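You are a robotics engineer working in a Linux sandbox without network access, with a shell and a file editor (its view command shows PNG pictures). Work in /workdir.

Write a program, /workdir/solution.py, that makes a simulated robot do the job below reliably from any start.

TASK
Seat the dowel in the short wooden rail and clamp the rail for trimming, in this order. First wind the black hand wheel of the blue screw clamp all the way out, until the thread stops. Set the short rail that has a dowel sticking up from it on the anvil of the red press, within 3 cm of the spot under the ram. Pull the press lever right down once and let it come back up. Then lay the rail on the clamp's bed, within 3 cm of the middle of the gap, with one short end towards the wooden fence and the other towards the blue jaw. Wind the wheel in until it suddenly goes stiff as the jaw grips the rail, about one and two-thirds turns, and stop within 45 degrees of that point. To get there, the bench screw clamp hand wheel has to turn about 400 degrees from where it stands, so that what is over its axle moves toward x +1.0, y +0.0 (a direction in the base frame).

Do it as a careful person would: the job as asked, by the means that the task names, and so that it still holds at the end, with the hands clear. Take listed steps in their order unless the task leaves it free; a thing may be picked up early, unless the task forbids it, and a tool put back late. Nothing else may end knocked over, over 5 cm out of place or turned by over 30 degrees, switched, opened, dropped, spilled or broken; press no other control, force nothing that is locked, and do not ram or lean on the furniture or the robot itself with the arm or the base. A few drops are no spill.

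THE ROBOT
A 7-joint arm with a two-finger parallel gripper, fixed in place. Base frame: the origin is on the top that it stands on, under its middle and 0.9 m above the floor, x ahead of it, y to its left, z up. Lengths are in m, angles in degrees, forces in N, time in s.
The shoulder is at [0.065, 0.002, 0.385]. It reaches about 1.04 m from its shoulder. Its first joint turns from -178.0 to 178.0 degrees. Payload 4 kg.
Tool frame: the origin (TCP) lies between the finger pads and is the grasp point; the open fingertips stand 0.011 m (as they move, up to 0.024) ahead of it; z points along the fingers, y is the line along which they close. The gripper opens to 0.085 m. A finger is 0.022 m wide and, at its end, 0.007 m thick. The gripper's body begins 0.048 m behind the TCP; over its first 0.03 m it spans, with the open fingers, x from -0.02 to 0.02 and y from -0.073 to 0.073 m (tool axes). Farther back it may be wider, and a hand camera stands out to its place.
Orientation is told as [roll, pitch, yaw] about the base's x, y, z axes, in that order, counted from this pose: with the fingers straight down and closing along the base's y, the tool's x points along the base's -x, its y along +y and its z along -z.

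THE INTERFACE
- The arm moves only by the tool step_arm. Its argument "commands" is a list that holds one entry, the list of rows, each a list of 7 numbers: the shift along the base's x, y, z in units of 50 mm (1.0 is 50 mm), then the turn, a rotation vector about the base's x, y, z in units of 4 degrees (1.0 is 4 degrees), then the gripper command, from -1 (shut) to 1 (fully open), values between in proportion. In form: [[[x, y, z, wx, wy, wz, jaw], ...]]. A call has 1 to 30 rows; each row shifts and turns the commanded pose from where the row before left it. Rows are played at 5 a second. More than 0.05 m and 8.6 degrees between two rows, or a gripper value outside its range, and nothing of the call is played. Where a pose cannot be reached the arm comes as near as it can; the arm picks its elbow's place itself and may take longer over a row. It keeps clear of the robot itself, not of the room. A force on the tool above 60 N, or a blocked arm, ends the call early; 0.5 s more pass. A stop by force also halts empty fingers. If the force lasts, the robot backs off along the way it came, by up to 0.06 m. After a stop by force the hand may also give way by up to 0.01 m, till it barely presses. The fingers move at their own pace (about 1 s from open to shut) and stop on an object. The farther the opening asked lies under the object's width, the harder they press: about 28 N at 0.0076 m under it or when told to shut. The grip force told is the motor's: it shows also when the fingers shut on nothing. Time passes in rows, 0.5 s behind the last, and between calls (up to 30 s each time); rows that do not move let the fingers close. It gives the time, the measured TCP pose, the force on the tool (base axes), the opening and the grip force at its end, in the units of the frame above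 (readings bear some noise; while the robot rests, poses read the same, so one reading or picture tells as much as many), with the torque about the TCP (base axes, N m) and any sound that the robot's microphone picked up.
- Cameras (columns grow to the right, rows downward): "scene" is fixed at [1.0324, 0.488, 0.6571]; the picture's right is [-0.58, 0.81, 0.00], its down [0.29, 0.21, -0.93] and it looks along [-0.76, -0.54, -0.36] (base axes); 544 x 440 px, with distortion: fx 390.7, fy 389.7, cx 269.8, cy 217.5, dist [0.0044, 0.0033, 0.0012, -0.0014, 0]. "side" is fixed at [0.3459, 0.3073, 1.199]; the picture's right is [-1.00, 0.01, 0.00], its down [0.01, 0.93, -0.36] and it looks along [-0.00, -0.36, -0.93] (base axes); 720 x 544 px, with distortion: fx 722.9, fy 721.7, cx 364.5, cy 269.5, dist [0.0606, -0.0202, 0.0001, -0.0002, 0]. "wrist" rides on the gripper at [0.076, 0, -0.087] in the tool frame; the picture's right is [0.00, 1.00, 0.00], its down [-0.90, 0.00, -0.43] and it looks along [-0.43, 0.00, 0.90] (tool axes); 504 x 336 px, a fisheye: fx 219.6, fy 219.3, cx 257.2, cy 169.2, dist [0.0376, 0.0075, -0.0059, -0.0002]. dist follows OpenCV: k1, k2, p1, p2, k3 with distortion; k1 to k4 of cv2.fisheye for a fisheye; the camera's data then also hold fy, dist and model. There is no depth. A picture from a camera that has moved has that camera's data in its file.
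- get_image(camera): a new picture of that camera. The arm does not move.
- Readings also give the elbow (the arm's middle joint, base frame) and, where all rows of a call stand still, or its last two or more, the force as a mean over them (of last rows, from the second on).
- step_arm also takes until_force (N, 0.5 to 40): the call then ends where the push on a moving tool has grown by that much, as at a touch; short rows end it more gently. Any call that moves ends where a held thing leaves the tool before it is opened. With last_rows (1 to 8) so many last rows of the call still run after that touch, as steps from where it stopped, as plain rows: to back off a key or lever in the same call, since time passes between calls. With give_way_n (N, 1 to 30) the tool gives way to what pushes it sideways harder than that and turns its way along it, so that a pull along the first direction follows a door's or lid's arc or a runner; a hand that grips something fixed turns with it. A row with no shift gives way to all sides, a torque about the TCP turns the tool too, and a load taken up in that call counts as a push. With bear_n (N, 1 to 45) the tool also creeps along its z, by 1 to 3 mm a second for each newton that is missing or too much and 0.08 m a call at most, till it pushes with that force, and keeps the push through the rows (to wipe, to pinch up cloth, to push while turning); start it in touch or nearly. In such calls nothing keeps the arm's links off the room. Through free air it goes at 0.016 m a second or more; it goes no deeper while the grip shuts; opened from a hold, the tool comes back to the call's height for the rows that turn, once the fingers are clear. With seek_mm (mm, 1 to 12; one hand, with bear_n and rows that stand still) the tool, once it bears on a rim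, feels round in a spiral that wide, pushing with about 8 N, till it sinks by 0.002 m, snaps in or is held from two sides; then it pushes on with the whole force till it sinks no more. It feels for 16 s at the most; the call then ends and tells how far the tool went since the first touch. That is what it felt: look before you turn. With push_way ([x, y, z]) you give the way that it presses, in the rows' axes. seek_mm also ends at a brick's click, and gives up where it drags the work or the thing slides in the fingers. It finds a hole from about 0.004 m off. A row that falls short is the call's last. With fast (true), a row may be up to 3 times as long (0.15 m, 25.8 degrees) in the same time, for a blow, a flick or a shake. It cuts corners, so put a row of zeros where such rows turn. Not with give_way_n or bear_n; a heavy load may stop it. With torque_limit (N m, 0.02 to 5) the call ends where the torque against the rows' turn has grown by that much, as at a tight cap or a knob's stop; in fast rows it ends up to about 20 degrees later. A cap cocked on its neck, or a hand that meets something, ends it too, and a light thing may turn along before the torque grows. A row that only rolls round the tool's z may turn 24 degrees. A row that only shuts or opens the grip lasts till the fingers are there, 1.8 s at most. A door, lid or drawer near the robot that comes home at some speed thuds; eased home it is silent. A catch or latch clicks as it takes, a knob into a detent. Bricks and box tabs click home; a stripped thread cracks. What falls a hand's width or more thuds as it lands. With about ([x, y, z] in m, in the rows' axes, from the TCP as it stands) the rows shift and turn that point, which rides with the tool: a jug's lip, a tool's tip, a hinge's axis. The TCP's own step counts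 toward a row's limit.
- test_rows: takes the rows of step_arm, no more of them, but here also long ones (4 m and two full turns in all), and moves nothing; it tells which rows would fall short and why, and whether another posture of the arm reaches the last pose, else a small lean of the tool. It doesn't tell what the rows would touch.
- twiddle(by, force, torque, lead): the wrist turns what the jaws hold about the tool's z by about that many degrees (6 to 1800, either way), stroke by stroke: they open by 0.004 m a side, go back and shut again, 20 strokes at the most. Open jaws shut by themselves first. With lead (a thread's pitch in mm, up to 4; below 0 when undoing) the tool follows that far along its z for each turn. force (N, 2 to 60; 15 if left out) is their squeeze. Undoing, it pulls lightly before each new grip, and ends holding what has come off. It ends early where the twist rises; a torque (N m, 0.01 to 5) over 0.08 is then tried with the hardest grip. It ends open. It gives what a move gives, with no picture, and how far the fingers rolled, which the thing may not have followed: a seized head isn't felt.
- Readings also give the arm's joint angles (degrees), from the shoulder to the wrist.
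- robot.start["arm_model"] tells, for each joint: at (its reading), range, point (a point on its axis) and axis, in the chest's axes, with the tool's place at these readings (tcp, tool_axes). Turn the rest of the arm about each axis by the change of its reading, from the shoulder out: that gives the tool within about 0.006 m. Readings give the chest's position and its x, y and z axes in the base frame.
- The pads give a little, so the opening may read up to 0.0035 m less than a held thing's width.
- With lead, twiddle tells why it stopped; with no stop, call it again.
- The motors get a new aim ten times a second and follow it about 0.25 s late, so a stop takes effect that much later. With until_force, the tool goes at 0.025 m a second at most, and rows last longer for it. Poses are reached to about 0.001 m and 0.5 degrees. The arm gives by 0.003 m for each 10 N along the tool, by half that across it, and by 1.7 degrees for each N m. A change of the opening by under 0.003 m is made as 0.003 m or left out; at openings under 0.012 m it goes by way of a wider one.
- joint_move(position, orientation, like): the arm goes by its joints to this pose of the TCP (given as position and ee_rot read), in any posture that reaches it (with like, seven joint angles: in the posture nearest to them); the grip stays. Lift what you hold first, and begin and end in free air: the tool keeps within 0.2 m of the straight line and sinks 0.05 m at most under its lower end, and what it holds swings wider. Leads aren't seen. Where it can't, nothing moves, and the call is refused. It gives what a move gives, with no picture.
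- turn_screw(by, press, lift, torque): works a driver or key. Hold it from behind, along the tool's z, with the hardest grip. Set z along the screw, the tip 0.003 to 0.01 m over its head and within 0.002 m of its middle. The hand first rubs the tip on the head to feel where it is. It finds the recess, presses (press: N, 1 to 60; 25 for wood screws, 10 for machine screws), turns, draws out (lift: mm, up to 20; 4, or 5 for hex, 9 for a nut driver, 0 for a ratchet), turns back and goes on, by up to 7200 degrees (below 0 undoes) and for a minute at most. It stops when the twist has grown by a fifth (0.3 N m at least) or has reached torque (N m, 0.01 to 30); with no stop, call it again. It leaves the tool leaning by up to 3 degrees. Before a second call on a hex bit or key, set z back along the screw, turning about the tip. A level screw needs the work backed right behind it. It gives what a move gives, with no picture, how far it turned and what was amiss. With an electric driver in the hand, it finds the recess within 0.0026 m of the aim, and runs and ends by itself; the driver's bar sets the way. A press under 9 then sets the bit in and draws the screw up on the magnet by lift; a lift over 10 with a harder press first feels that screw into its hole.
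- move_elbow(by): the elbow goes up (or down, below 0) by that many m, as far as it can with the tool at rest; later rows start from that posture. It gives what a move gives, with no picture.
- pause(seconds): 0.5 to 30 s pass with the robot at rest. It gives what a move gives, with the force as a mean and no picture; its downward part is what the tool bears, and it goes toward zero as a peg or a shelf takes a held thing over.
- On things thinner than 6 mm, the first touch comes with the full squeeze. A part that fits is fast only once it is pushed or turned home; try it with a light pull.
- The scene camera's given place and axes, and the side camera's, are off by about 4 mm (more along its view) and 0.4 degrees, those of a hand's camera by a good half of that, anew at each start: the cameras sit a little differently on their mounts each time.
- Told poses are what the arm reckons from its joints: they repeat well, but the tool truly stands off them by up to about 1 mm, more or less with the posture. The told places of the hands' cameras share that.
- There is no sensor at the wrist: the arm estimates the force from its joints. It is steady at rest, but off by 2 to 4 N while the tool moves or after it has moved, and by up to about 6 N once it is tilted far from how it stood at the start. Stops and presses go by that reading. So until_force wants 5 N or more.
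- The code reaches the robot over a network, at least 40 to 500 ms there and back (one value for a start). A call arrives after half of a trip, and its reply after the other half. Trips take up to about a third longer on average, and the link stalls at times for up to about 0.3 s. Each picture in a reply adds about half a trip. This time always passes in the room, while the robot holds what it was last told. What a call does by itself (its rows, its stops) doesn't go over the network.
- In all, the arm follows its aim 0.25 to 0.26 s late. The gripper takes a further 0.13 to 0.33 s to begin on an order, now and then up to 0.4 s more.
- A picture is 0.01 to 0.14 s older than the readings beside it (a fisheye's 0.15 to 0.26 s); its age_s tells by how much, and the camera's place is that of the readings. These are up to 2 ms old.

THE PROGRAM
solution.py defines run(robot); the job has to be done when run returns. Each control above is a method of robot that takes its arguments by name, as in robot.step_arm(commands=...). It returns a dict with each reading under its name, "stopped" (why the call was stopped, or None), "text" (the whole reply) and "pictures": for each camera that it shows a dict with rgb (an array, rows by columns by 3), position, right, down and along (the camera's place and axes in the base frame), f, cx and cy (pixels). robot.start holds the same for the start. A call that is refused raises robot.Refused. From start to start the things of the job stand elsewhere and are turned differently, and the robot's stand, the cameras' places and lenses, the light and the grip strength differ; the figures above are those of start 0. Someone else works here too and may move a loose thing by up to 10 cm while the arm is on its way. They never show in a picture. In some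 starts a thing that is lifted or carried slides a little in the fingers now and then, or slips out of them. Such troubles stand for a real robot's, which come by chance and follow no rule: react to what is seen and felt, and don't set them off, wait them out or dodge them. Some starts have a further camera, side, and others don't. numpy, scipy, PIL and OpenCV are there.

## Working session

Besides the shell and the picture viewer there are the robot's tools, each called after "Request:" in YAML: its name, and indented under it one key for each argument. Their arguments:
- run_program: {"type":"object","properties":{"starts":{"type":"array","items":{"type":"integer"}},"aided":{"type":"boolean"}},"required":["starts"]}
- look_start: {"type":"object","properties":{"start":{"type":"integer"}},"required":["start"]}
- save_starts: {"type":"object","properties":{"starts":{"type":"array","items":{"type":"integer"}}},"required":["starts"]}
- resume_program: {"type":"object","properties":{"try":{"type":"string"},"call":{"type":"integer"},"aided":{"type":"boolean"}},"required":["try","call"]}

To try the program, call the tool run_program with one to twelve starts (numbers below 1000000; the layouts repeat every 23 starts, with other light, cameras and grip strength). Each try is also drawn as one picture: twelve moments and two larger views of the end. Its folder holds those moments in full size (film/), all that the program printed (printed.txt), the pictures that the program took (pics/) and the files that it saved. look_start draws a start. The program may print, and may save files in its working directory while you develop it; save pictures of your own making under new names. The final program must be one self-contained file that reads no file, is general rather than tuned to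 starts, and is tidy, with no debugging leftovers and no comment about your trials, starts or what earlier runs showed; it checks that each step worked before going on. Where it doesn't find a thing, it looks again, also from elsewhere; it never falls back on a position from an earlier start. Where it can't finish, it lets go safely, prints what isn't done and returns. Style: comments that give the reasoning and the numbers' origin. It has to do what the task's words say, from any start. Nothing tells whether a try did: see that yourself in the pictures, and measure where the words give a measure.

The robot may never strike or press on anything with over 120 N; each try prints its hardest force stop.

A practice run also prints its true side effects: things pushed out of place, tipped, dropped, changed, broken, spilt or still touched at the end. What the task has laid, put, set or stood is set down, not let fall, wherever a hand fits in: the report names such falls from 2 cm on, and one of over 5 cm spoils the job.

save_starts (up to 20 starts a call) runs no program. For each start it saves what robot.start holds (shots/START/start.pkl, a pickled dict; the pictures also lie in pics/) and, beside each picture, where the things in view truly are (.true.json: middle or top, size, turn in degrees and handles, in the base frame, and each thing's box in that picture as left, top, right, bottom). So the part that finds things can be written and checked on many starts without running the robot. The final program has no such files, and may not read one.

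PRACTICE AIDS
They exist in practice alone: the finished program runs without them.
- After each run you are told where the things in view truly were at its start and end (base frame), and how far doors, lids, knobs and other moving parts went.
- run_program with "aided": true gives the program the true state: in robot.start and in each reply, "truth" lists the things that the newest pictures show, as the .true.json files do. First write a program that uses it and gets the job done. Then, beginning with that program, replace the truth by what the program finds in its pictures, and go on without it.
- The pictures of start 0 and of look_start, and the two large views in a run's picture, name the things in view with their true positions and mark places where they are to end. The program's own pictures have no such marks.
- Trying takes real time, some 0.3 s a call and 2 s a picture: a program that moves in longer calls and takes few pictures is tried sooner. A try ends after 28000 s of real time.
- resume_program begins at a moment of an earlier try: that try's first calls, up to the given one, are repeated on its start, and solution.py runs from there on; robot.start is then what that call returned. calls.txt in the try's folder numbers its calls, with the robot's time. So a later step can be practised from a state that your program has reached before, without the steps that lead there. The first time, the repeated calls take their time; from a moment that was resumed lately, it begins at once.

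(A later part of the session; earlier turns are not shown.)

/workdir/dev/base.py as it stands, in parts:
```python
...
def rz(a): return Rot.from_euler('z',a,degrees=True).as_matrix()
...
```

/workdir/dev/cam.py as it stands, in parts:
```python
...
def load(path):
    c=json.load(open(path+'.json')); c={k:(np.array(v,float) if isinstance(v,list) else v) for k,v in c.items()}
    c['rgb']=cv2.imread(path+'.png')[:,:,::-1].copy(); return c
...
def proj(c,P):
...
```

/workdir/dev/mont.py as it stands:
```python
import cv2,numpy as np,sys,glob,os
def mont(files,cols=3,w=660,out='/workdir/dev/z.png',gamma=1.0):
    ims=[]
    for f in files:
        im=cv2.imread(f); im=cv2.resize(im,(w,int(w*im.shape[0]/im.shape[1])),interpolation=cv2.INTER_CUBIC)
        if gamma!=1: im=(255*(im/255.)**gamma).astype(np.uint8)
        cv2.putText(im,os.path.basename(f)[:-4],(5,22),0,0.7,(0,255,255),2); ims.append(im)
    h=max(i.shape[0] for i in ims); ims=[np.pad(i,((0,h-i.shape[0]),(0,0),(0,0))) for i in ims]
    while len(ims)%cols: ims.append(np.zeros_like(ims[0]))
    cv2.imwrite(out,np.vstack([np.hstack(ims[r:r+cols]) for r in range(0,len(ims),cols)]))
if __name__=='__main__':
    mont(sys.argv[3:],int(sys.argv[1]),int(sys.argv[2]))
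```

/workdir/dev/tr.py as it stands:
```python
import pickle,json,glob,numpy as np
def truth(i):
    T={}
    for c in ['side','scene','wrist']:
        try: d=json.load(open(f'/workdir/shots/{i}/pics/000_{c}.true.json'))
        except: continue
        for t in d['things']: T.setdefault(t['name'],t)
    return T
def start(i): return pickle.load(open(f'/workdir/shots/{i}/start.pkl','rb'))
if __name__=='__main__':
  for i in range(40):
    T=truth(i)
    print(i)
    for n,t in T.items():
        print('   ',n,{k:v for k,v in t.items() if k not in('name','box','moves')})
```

View /workdir/dev/z.png

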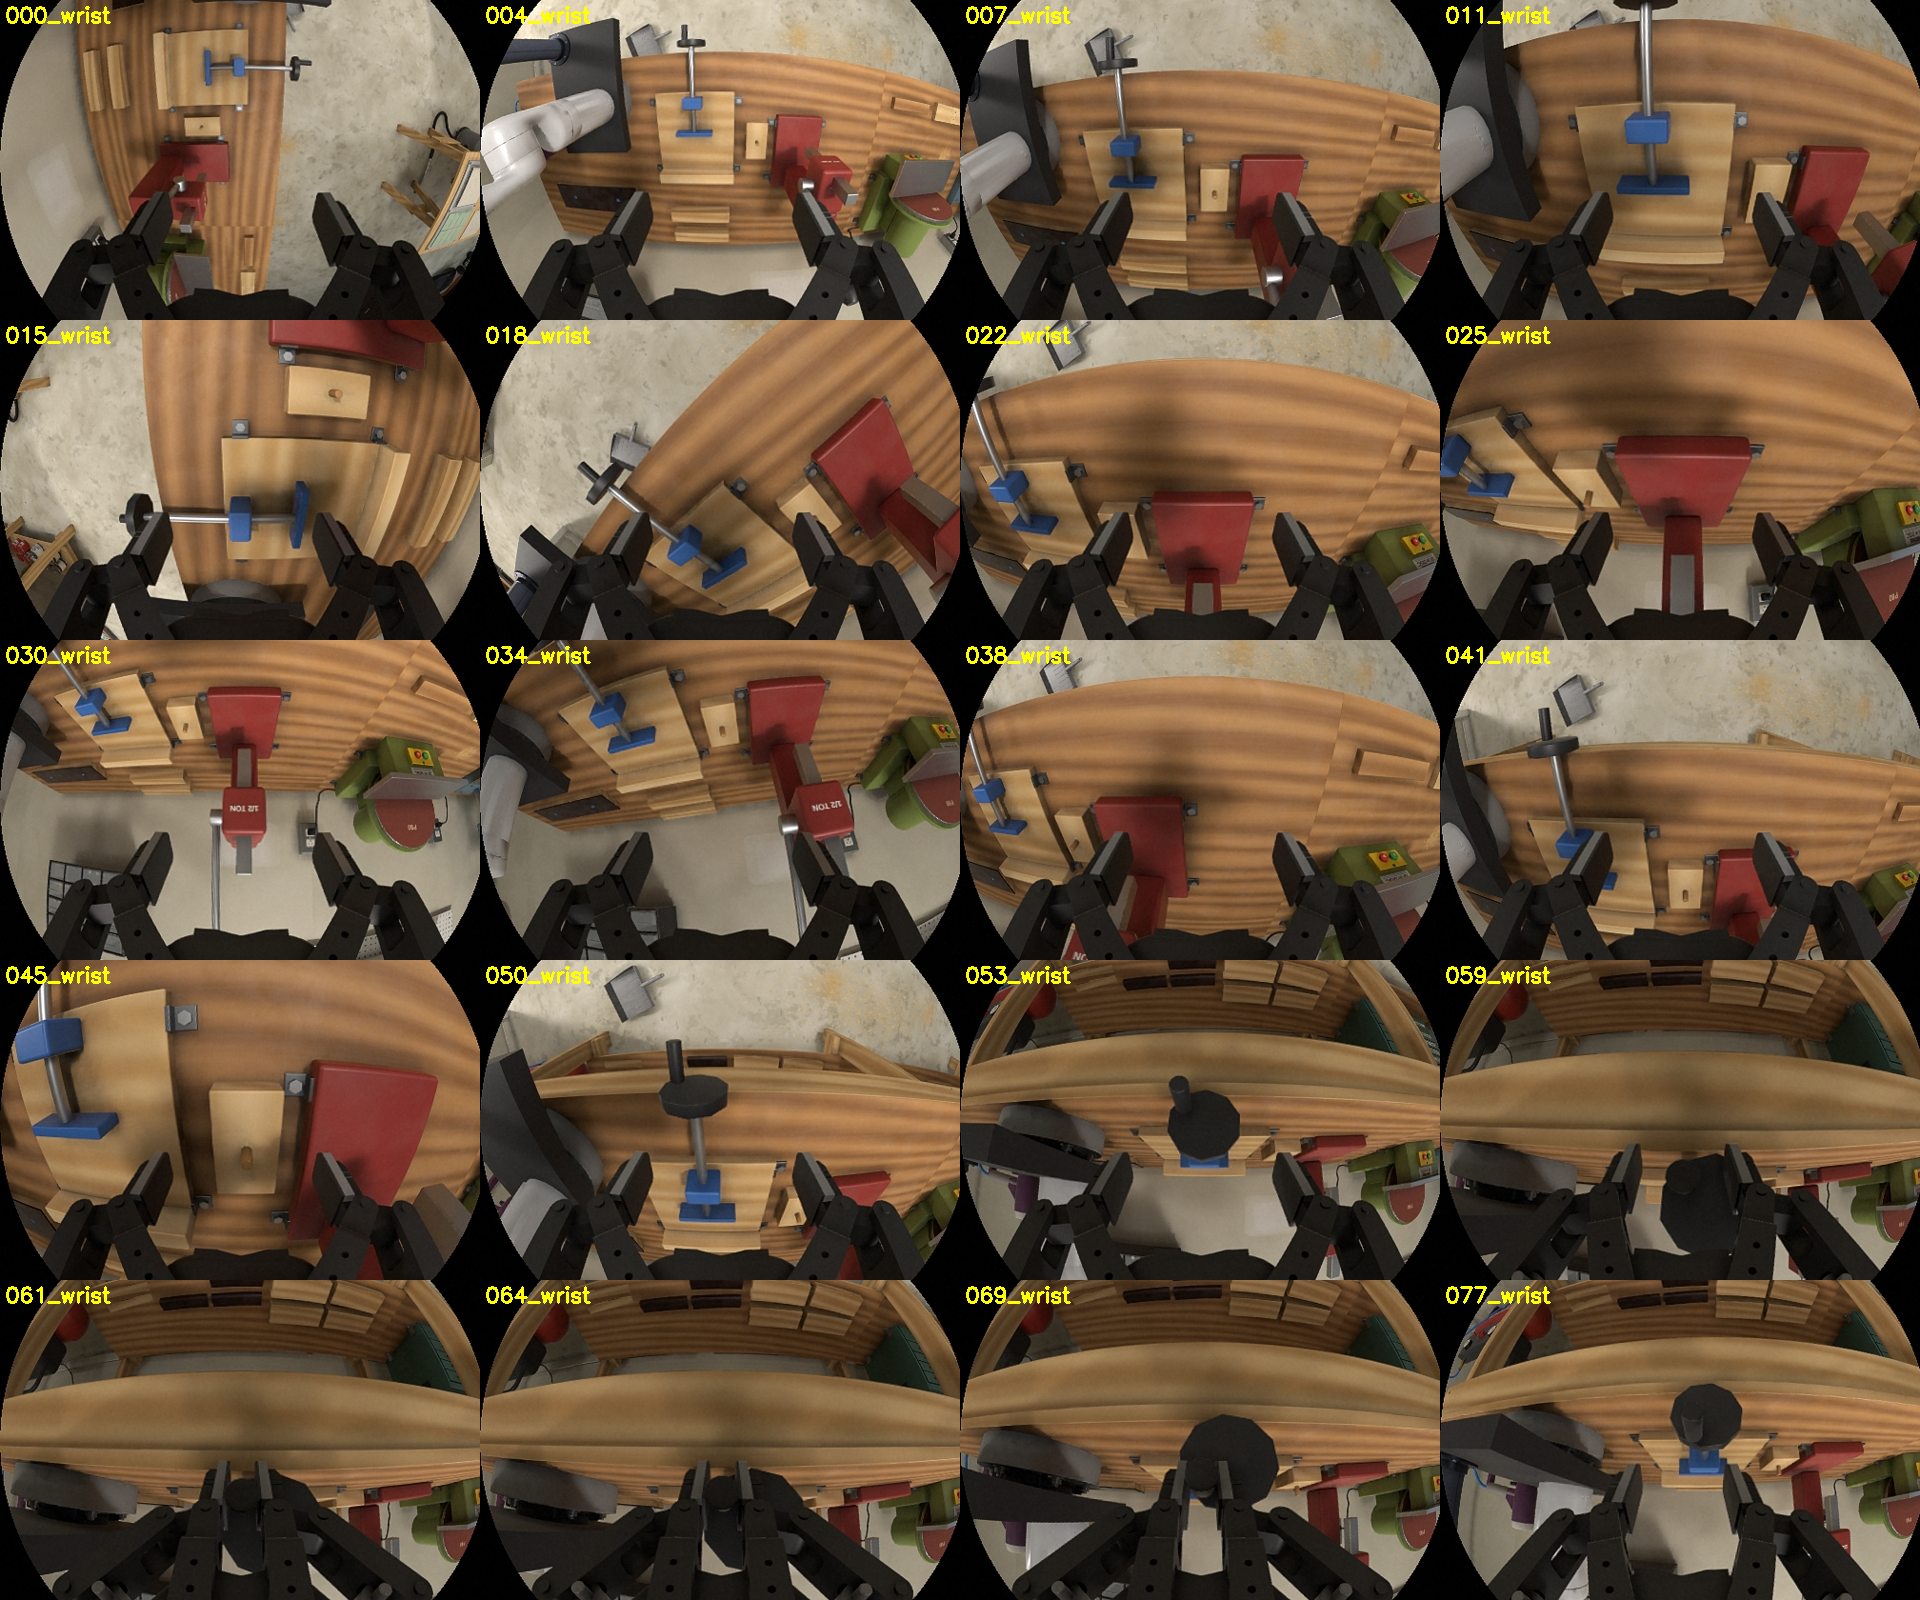

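View /workdir/dev/m_wrist0.png

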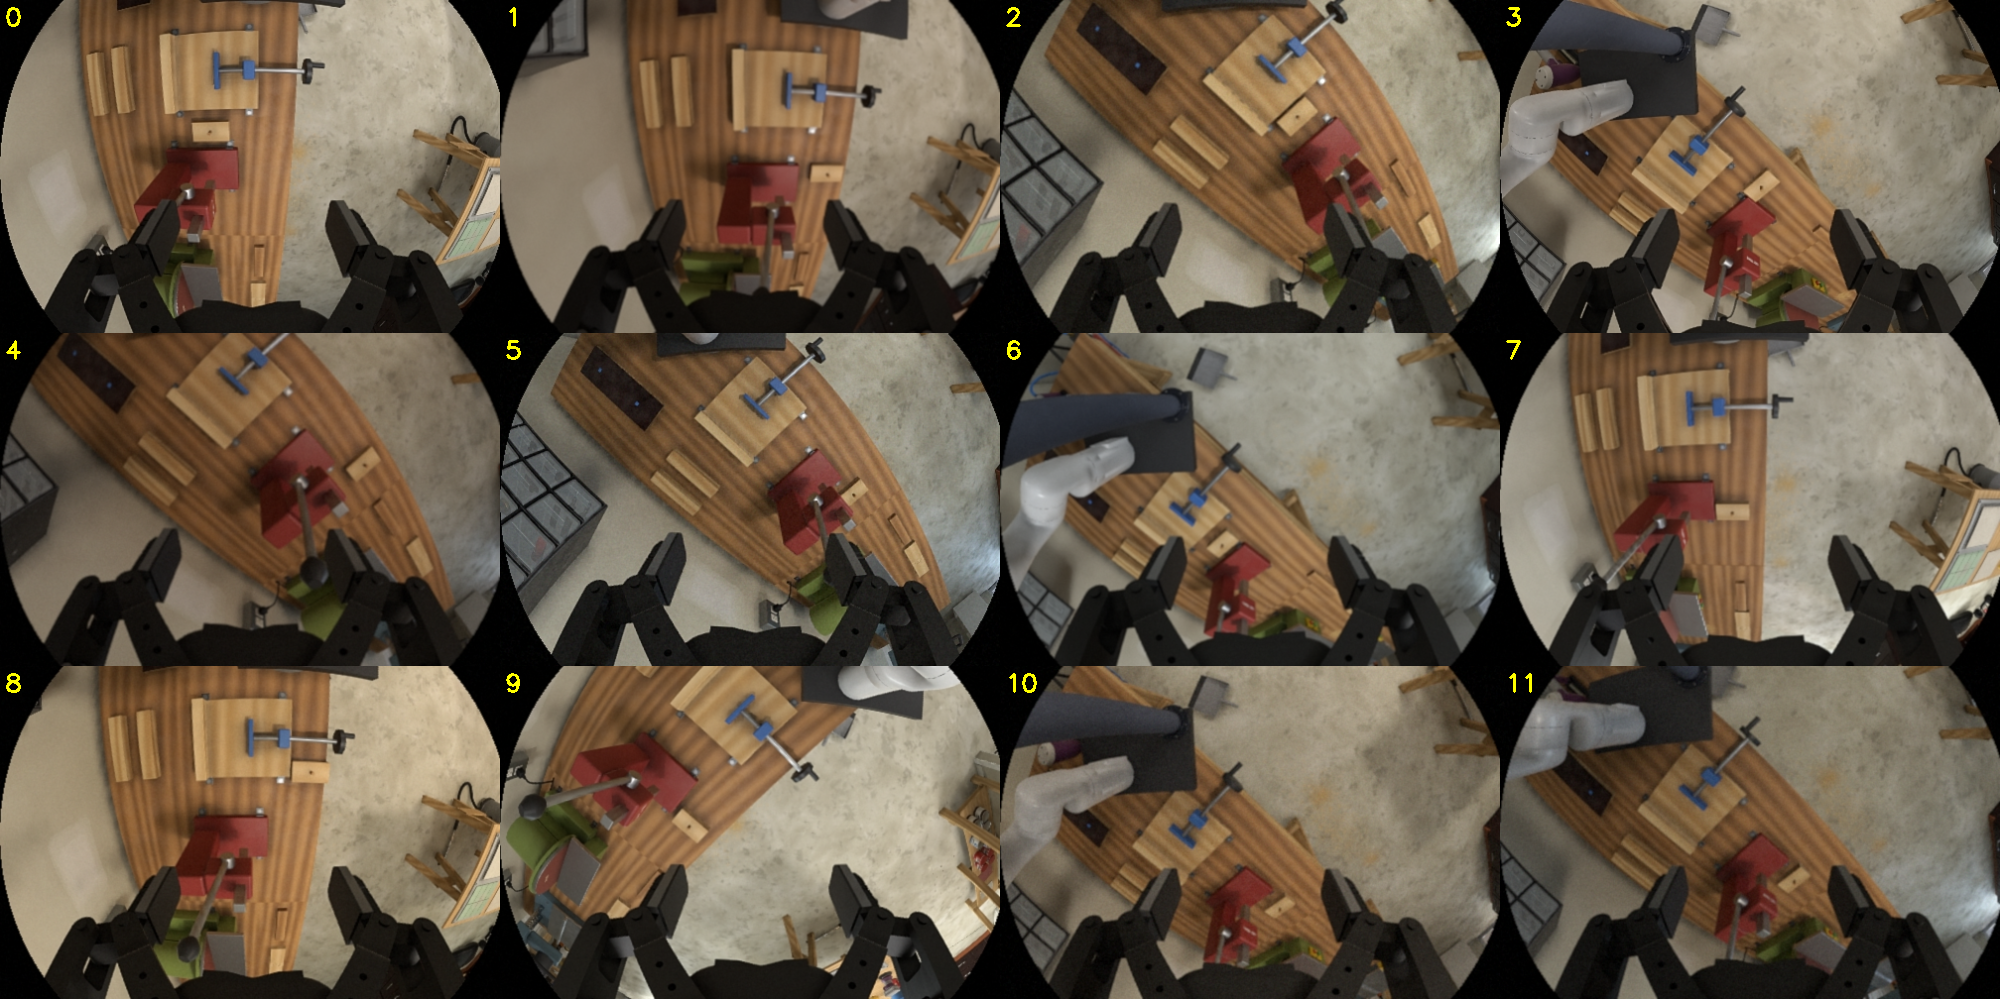

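View /workdir/dev/m_scene0.png

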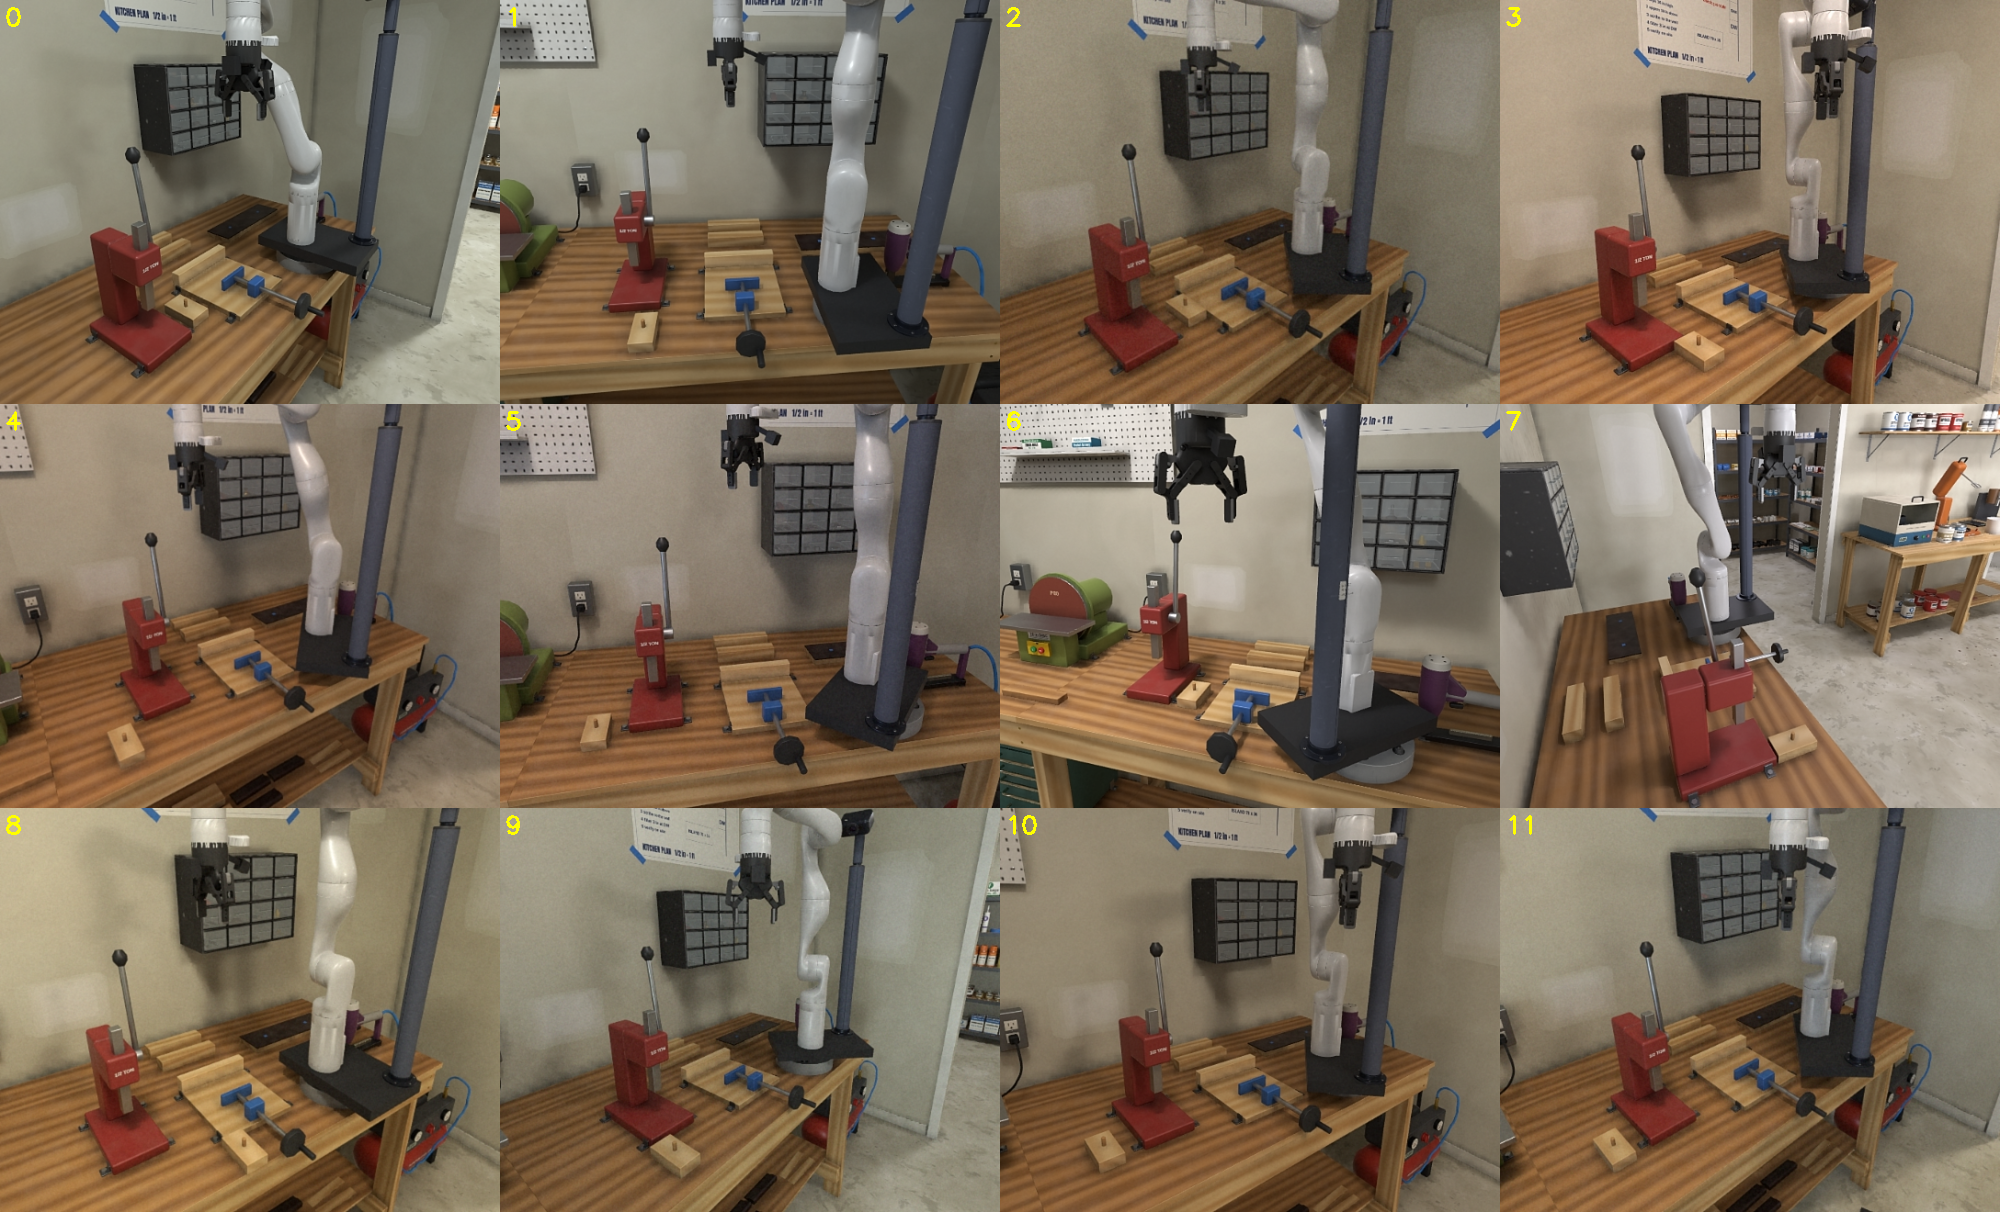

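```bash
cd /workdir/dev; cat > col.py <<'E'
from cam import *
from tr import *
from base import rz
np.set_printoptions(precision=2,suppress=True,linewidth=200)
for i in range(0,40,2):
    T=truth(i); B=rz(T['clamp bed']['yaw']-180)
    c=load(f'../shots/{i}/pics/000_wrist')
    r=np.array(T['rail with a started dowel']['centre'])
    pts=dict(nut=B@[.3,-.015,.066],jaw=B@[.33,-.1,.05],anv=B@[.56,-.08,.03],head=B@[.6,-.18,.27],bed=B@[.37,-.15,.018],rail=r+B@[0,.03,.015],b1=B@[.46,-.3,0],b2=B@[.2,.08,0],wheel=B@[.3,.138,.07],floor=B@[.6,.8,-.9])
    s=''
    for k,p in pts.items():
        u=proj(c,p).round().astype(int)
        if 1<u[0]<502 and 1<u[1]<334: s+=f" {k} "+','.join(f'{int(v):3d}' for v in c['rgb'][u[1]-1:u[1]+2,u[0]-1:u[0]+2].reshape(-1,3).mean(0))
    print(i,round(c['f']),round(c['cx']),round(c['cy']),c['rgb'].shape[:2],s)
E
python3 col.py; python3 mont.py 3 640 ../runs/006_start0/pics/{004,013,065,074,076,078,081,083,085,087,092,122}_wrist.png
```

```text
0 220 257 169 (336, 504)  nut  75,105,156 jaw  72, 84,113 anv 142, 73, 67 head  37, 32, 27 bed 176,141, 95 rail 201,167,121 b1 112, 77, 49 b2 138, 98, 65 wheel  93, 89, 86 floor 186,177,156
2 220 257 169 (336, 504)  nut  94,117,159 jaw  97,106,132 anv 152, 87, 81 head 117, 58, 47 bed 178,143, 95 rail 205,172,124 b1 115, 82, 51 wheel  76, 74, 69 floor 181,172,149
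4 220 257 169 (336, 504)  nut  58, 77,110 jaw  60, 71, 96 anv 122, 68, 60 head  84, 60, 50 bed 143,106, 67 rail 171,135, 92 b1  88, 57, 33 floor 142,128,105
6 220 257 169 (336, 504)  nut  56, 93,150 jaw  48, 72,115 anv 131, 59, 55 head 131, 55, 50 bed 170,141, 97 rail 191,165,123 b1 107, 77, 49 b2 119, 92, 66 wheel  60, 62, 62 floor 165,165,151
8 220 257 169 (336, 504)  nut  88,113,150 jaw  82, 97,128 anv 153, 83, 73 head  91, 71, 49 bed 184,143, 91 rail 217,178,123 b1 118, 79, 45 b2 140, 97, 62 wheel  93, 87, 82 floor 193,178,146
10 220 257 169 (336, 504)  nut  48, 75,116 jaw  46, 66, 98 anv 116, 50, 43 head 109, 44, 37 bed 154,119, 78 rail 173,141, 95 b1  97, 66, 36 b2 113, 82, 53 wheel  59, 55, 52 floor 166,155,133
12 220 257 169 (336, 504)  nut  86,107,145 jaw  83, 95,120 anv 134, 80, 75 head 119, 52, 47 bed 157,126, 84 rail 191,161,118 b1  98, 69, 43 b2 116, 84, 55 wheel  66, 64, 61 floor 162,154,133
14 220 257 169 (336, 504)  nut  63, 87,126 jaw  61, 80,113 anv 137, 74, 66 head 116, 49, 42 bed 162,122, 77 rail 199,160,112 b1  98, 64, 38 floor 163,149,125
16 220 257 169 (336, 504)  nut  46, 72,115 jaw  52, 67, 95 anv 105, 47, 43 head  96, 37, 32 bed 129,101, 66 rail 151,127, 91 b1  89, 63, 38 b2  60, 48, 37 wheel  67, 66, 64 floor 138,132,116
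18 220 257 169 (336, 504)  nut  58, 86,133 jaw  63, 81,116 anv 130, 56, 49 head 126, 49, 42 bed 165,126, 80 rail 197,161,115 b1 107, 73, 43 b2  66, 51, 39 wheel  65, 60, 58 floor 177,165,145
20 220 257 169 (336, 504)  nut  75,102,143 jaw  67, 91,127 anv 121, 73, 69 head  69, 37, 32 bed 142,120, 81 rail 178,159,118 b1  93, 70, 44 wheel  74, 76, 75 floor 148,151,132
22 220 257 169 (336, 504)  nut  53, 84,139 jaw  76, 87,121 anv 125, 54, 50 head 124, 52, 47 bed 160,127, 86 rail 196,166,127 b1 108, 76, 49 b2 112, 83, 60 wheel  60, 58, 59 floor 171,166,152
24 220 257 169 (336, 504)  nut  59, 87,125 jaw  65, 79,102 anv 124, 57, 48 head 117, 47, 39 bed 157,121, 75 rail 196,162,112 b1 111, 78, 44 b2 117, 83, 52 wheel  58, 56, 51 floor 164,156,128
26 220 257 169 (336, 504)  nut  90,110,148 jaw  85,100,131 anv 141, 81, 74 head 125, 53, 47 bed 165,131, 86 rail 191,159,114 b1 104, 72, 45 b2  60, 57, 54 wheel  72, 69, 64 floor 169,160,138
28 220 257 169 (336, 504)  nut  80,100,138 jaw  79, 90,119 anv 141, 77, 70 head  82, 77, 68 bed 165,127, 83 rail 204,166,117 b1 102, 69, 41 b2  56, 53, 50 wheel  67, 63, 60 floor 166,153,131
30 220 257 169 (336, 504)  nut  62, 92,136 jaw  58, 79,116 anv 136, 63, 54 head 136, 54, 46 bed 174,136, 87 rail 210,171,120 b1 114, 77, 46 b2 136, 96, 60 wheel  93, 88, 81 floor 179,166,142
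32 220 257 169 (336, 504)  nut  63, 87,126 jaw  82, 88,109 anv 135, 61, 52 head 135, 53, 42 bed 171,129, 77 rail 211,172,116 b1 118, 79, 45 b2 129, 87, 53 wheel  80, 75, 68 floor 177,164,137
34 220 257 169 (336, 504)  nut 105,124,151 jaw 106,115,133 anv 151, 89, 77 head 142, 59, 48 bed 177,141, 89 rail  71, 27, 16 b1 110, 77, 45 wheel  83, 79, 68 floor 166,157,128
36 220 257 169 (336, 504)  nut  58, 85,132 jaw  77, 77, 91 anv 133, 68, 64 head 132, 53, 48 bed 163,127, 83 rail 202,168,125 b1 122, 84, 53 b2 121, 85, 55 wheel  46, 44, 41 floor 158,149,131
38 220 257 169 (336, 504)  nut  68,102,153 jaw  86,102,135 anv 156, 68, 60 head 162, 65, 55 bed 194,152, 97 rail 235,195,138 b1 145,102, 62 b2  64, 52, 42 wheel  78, 75, 72 floor 180,171,146
```

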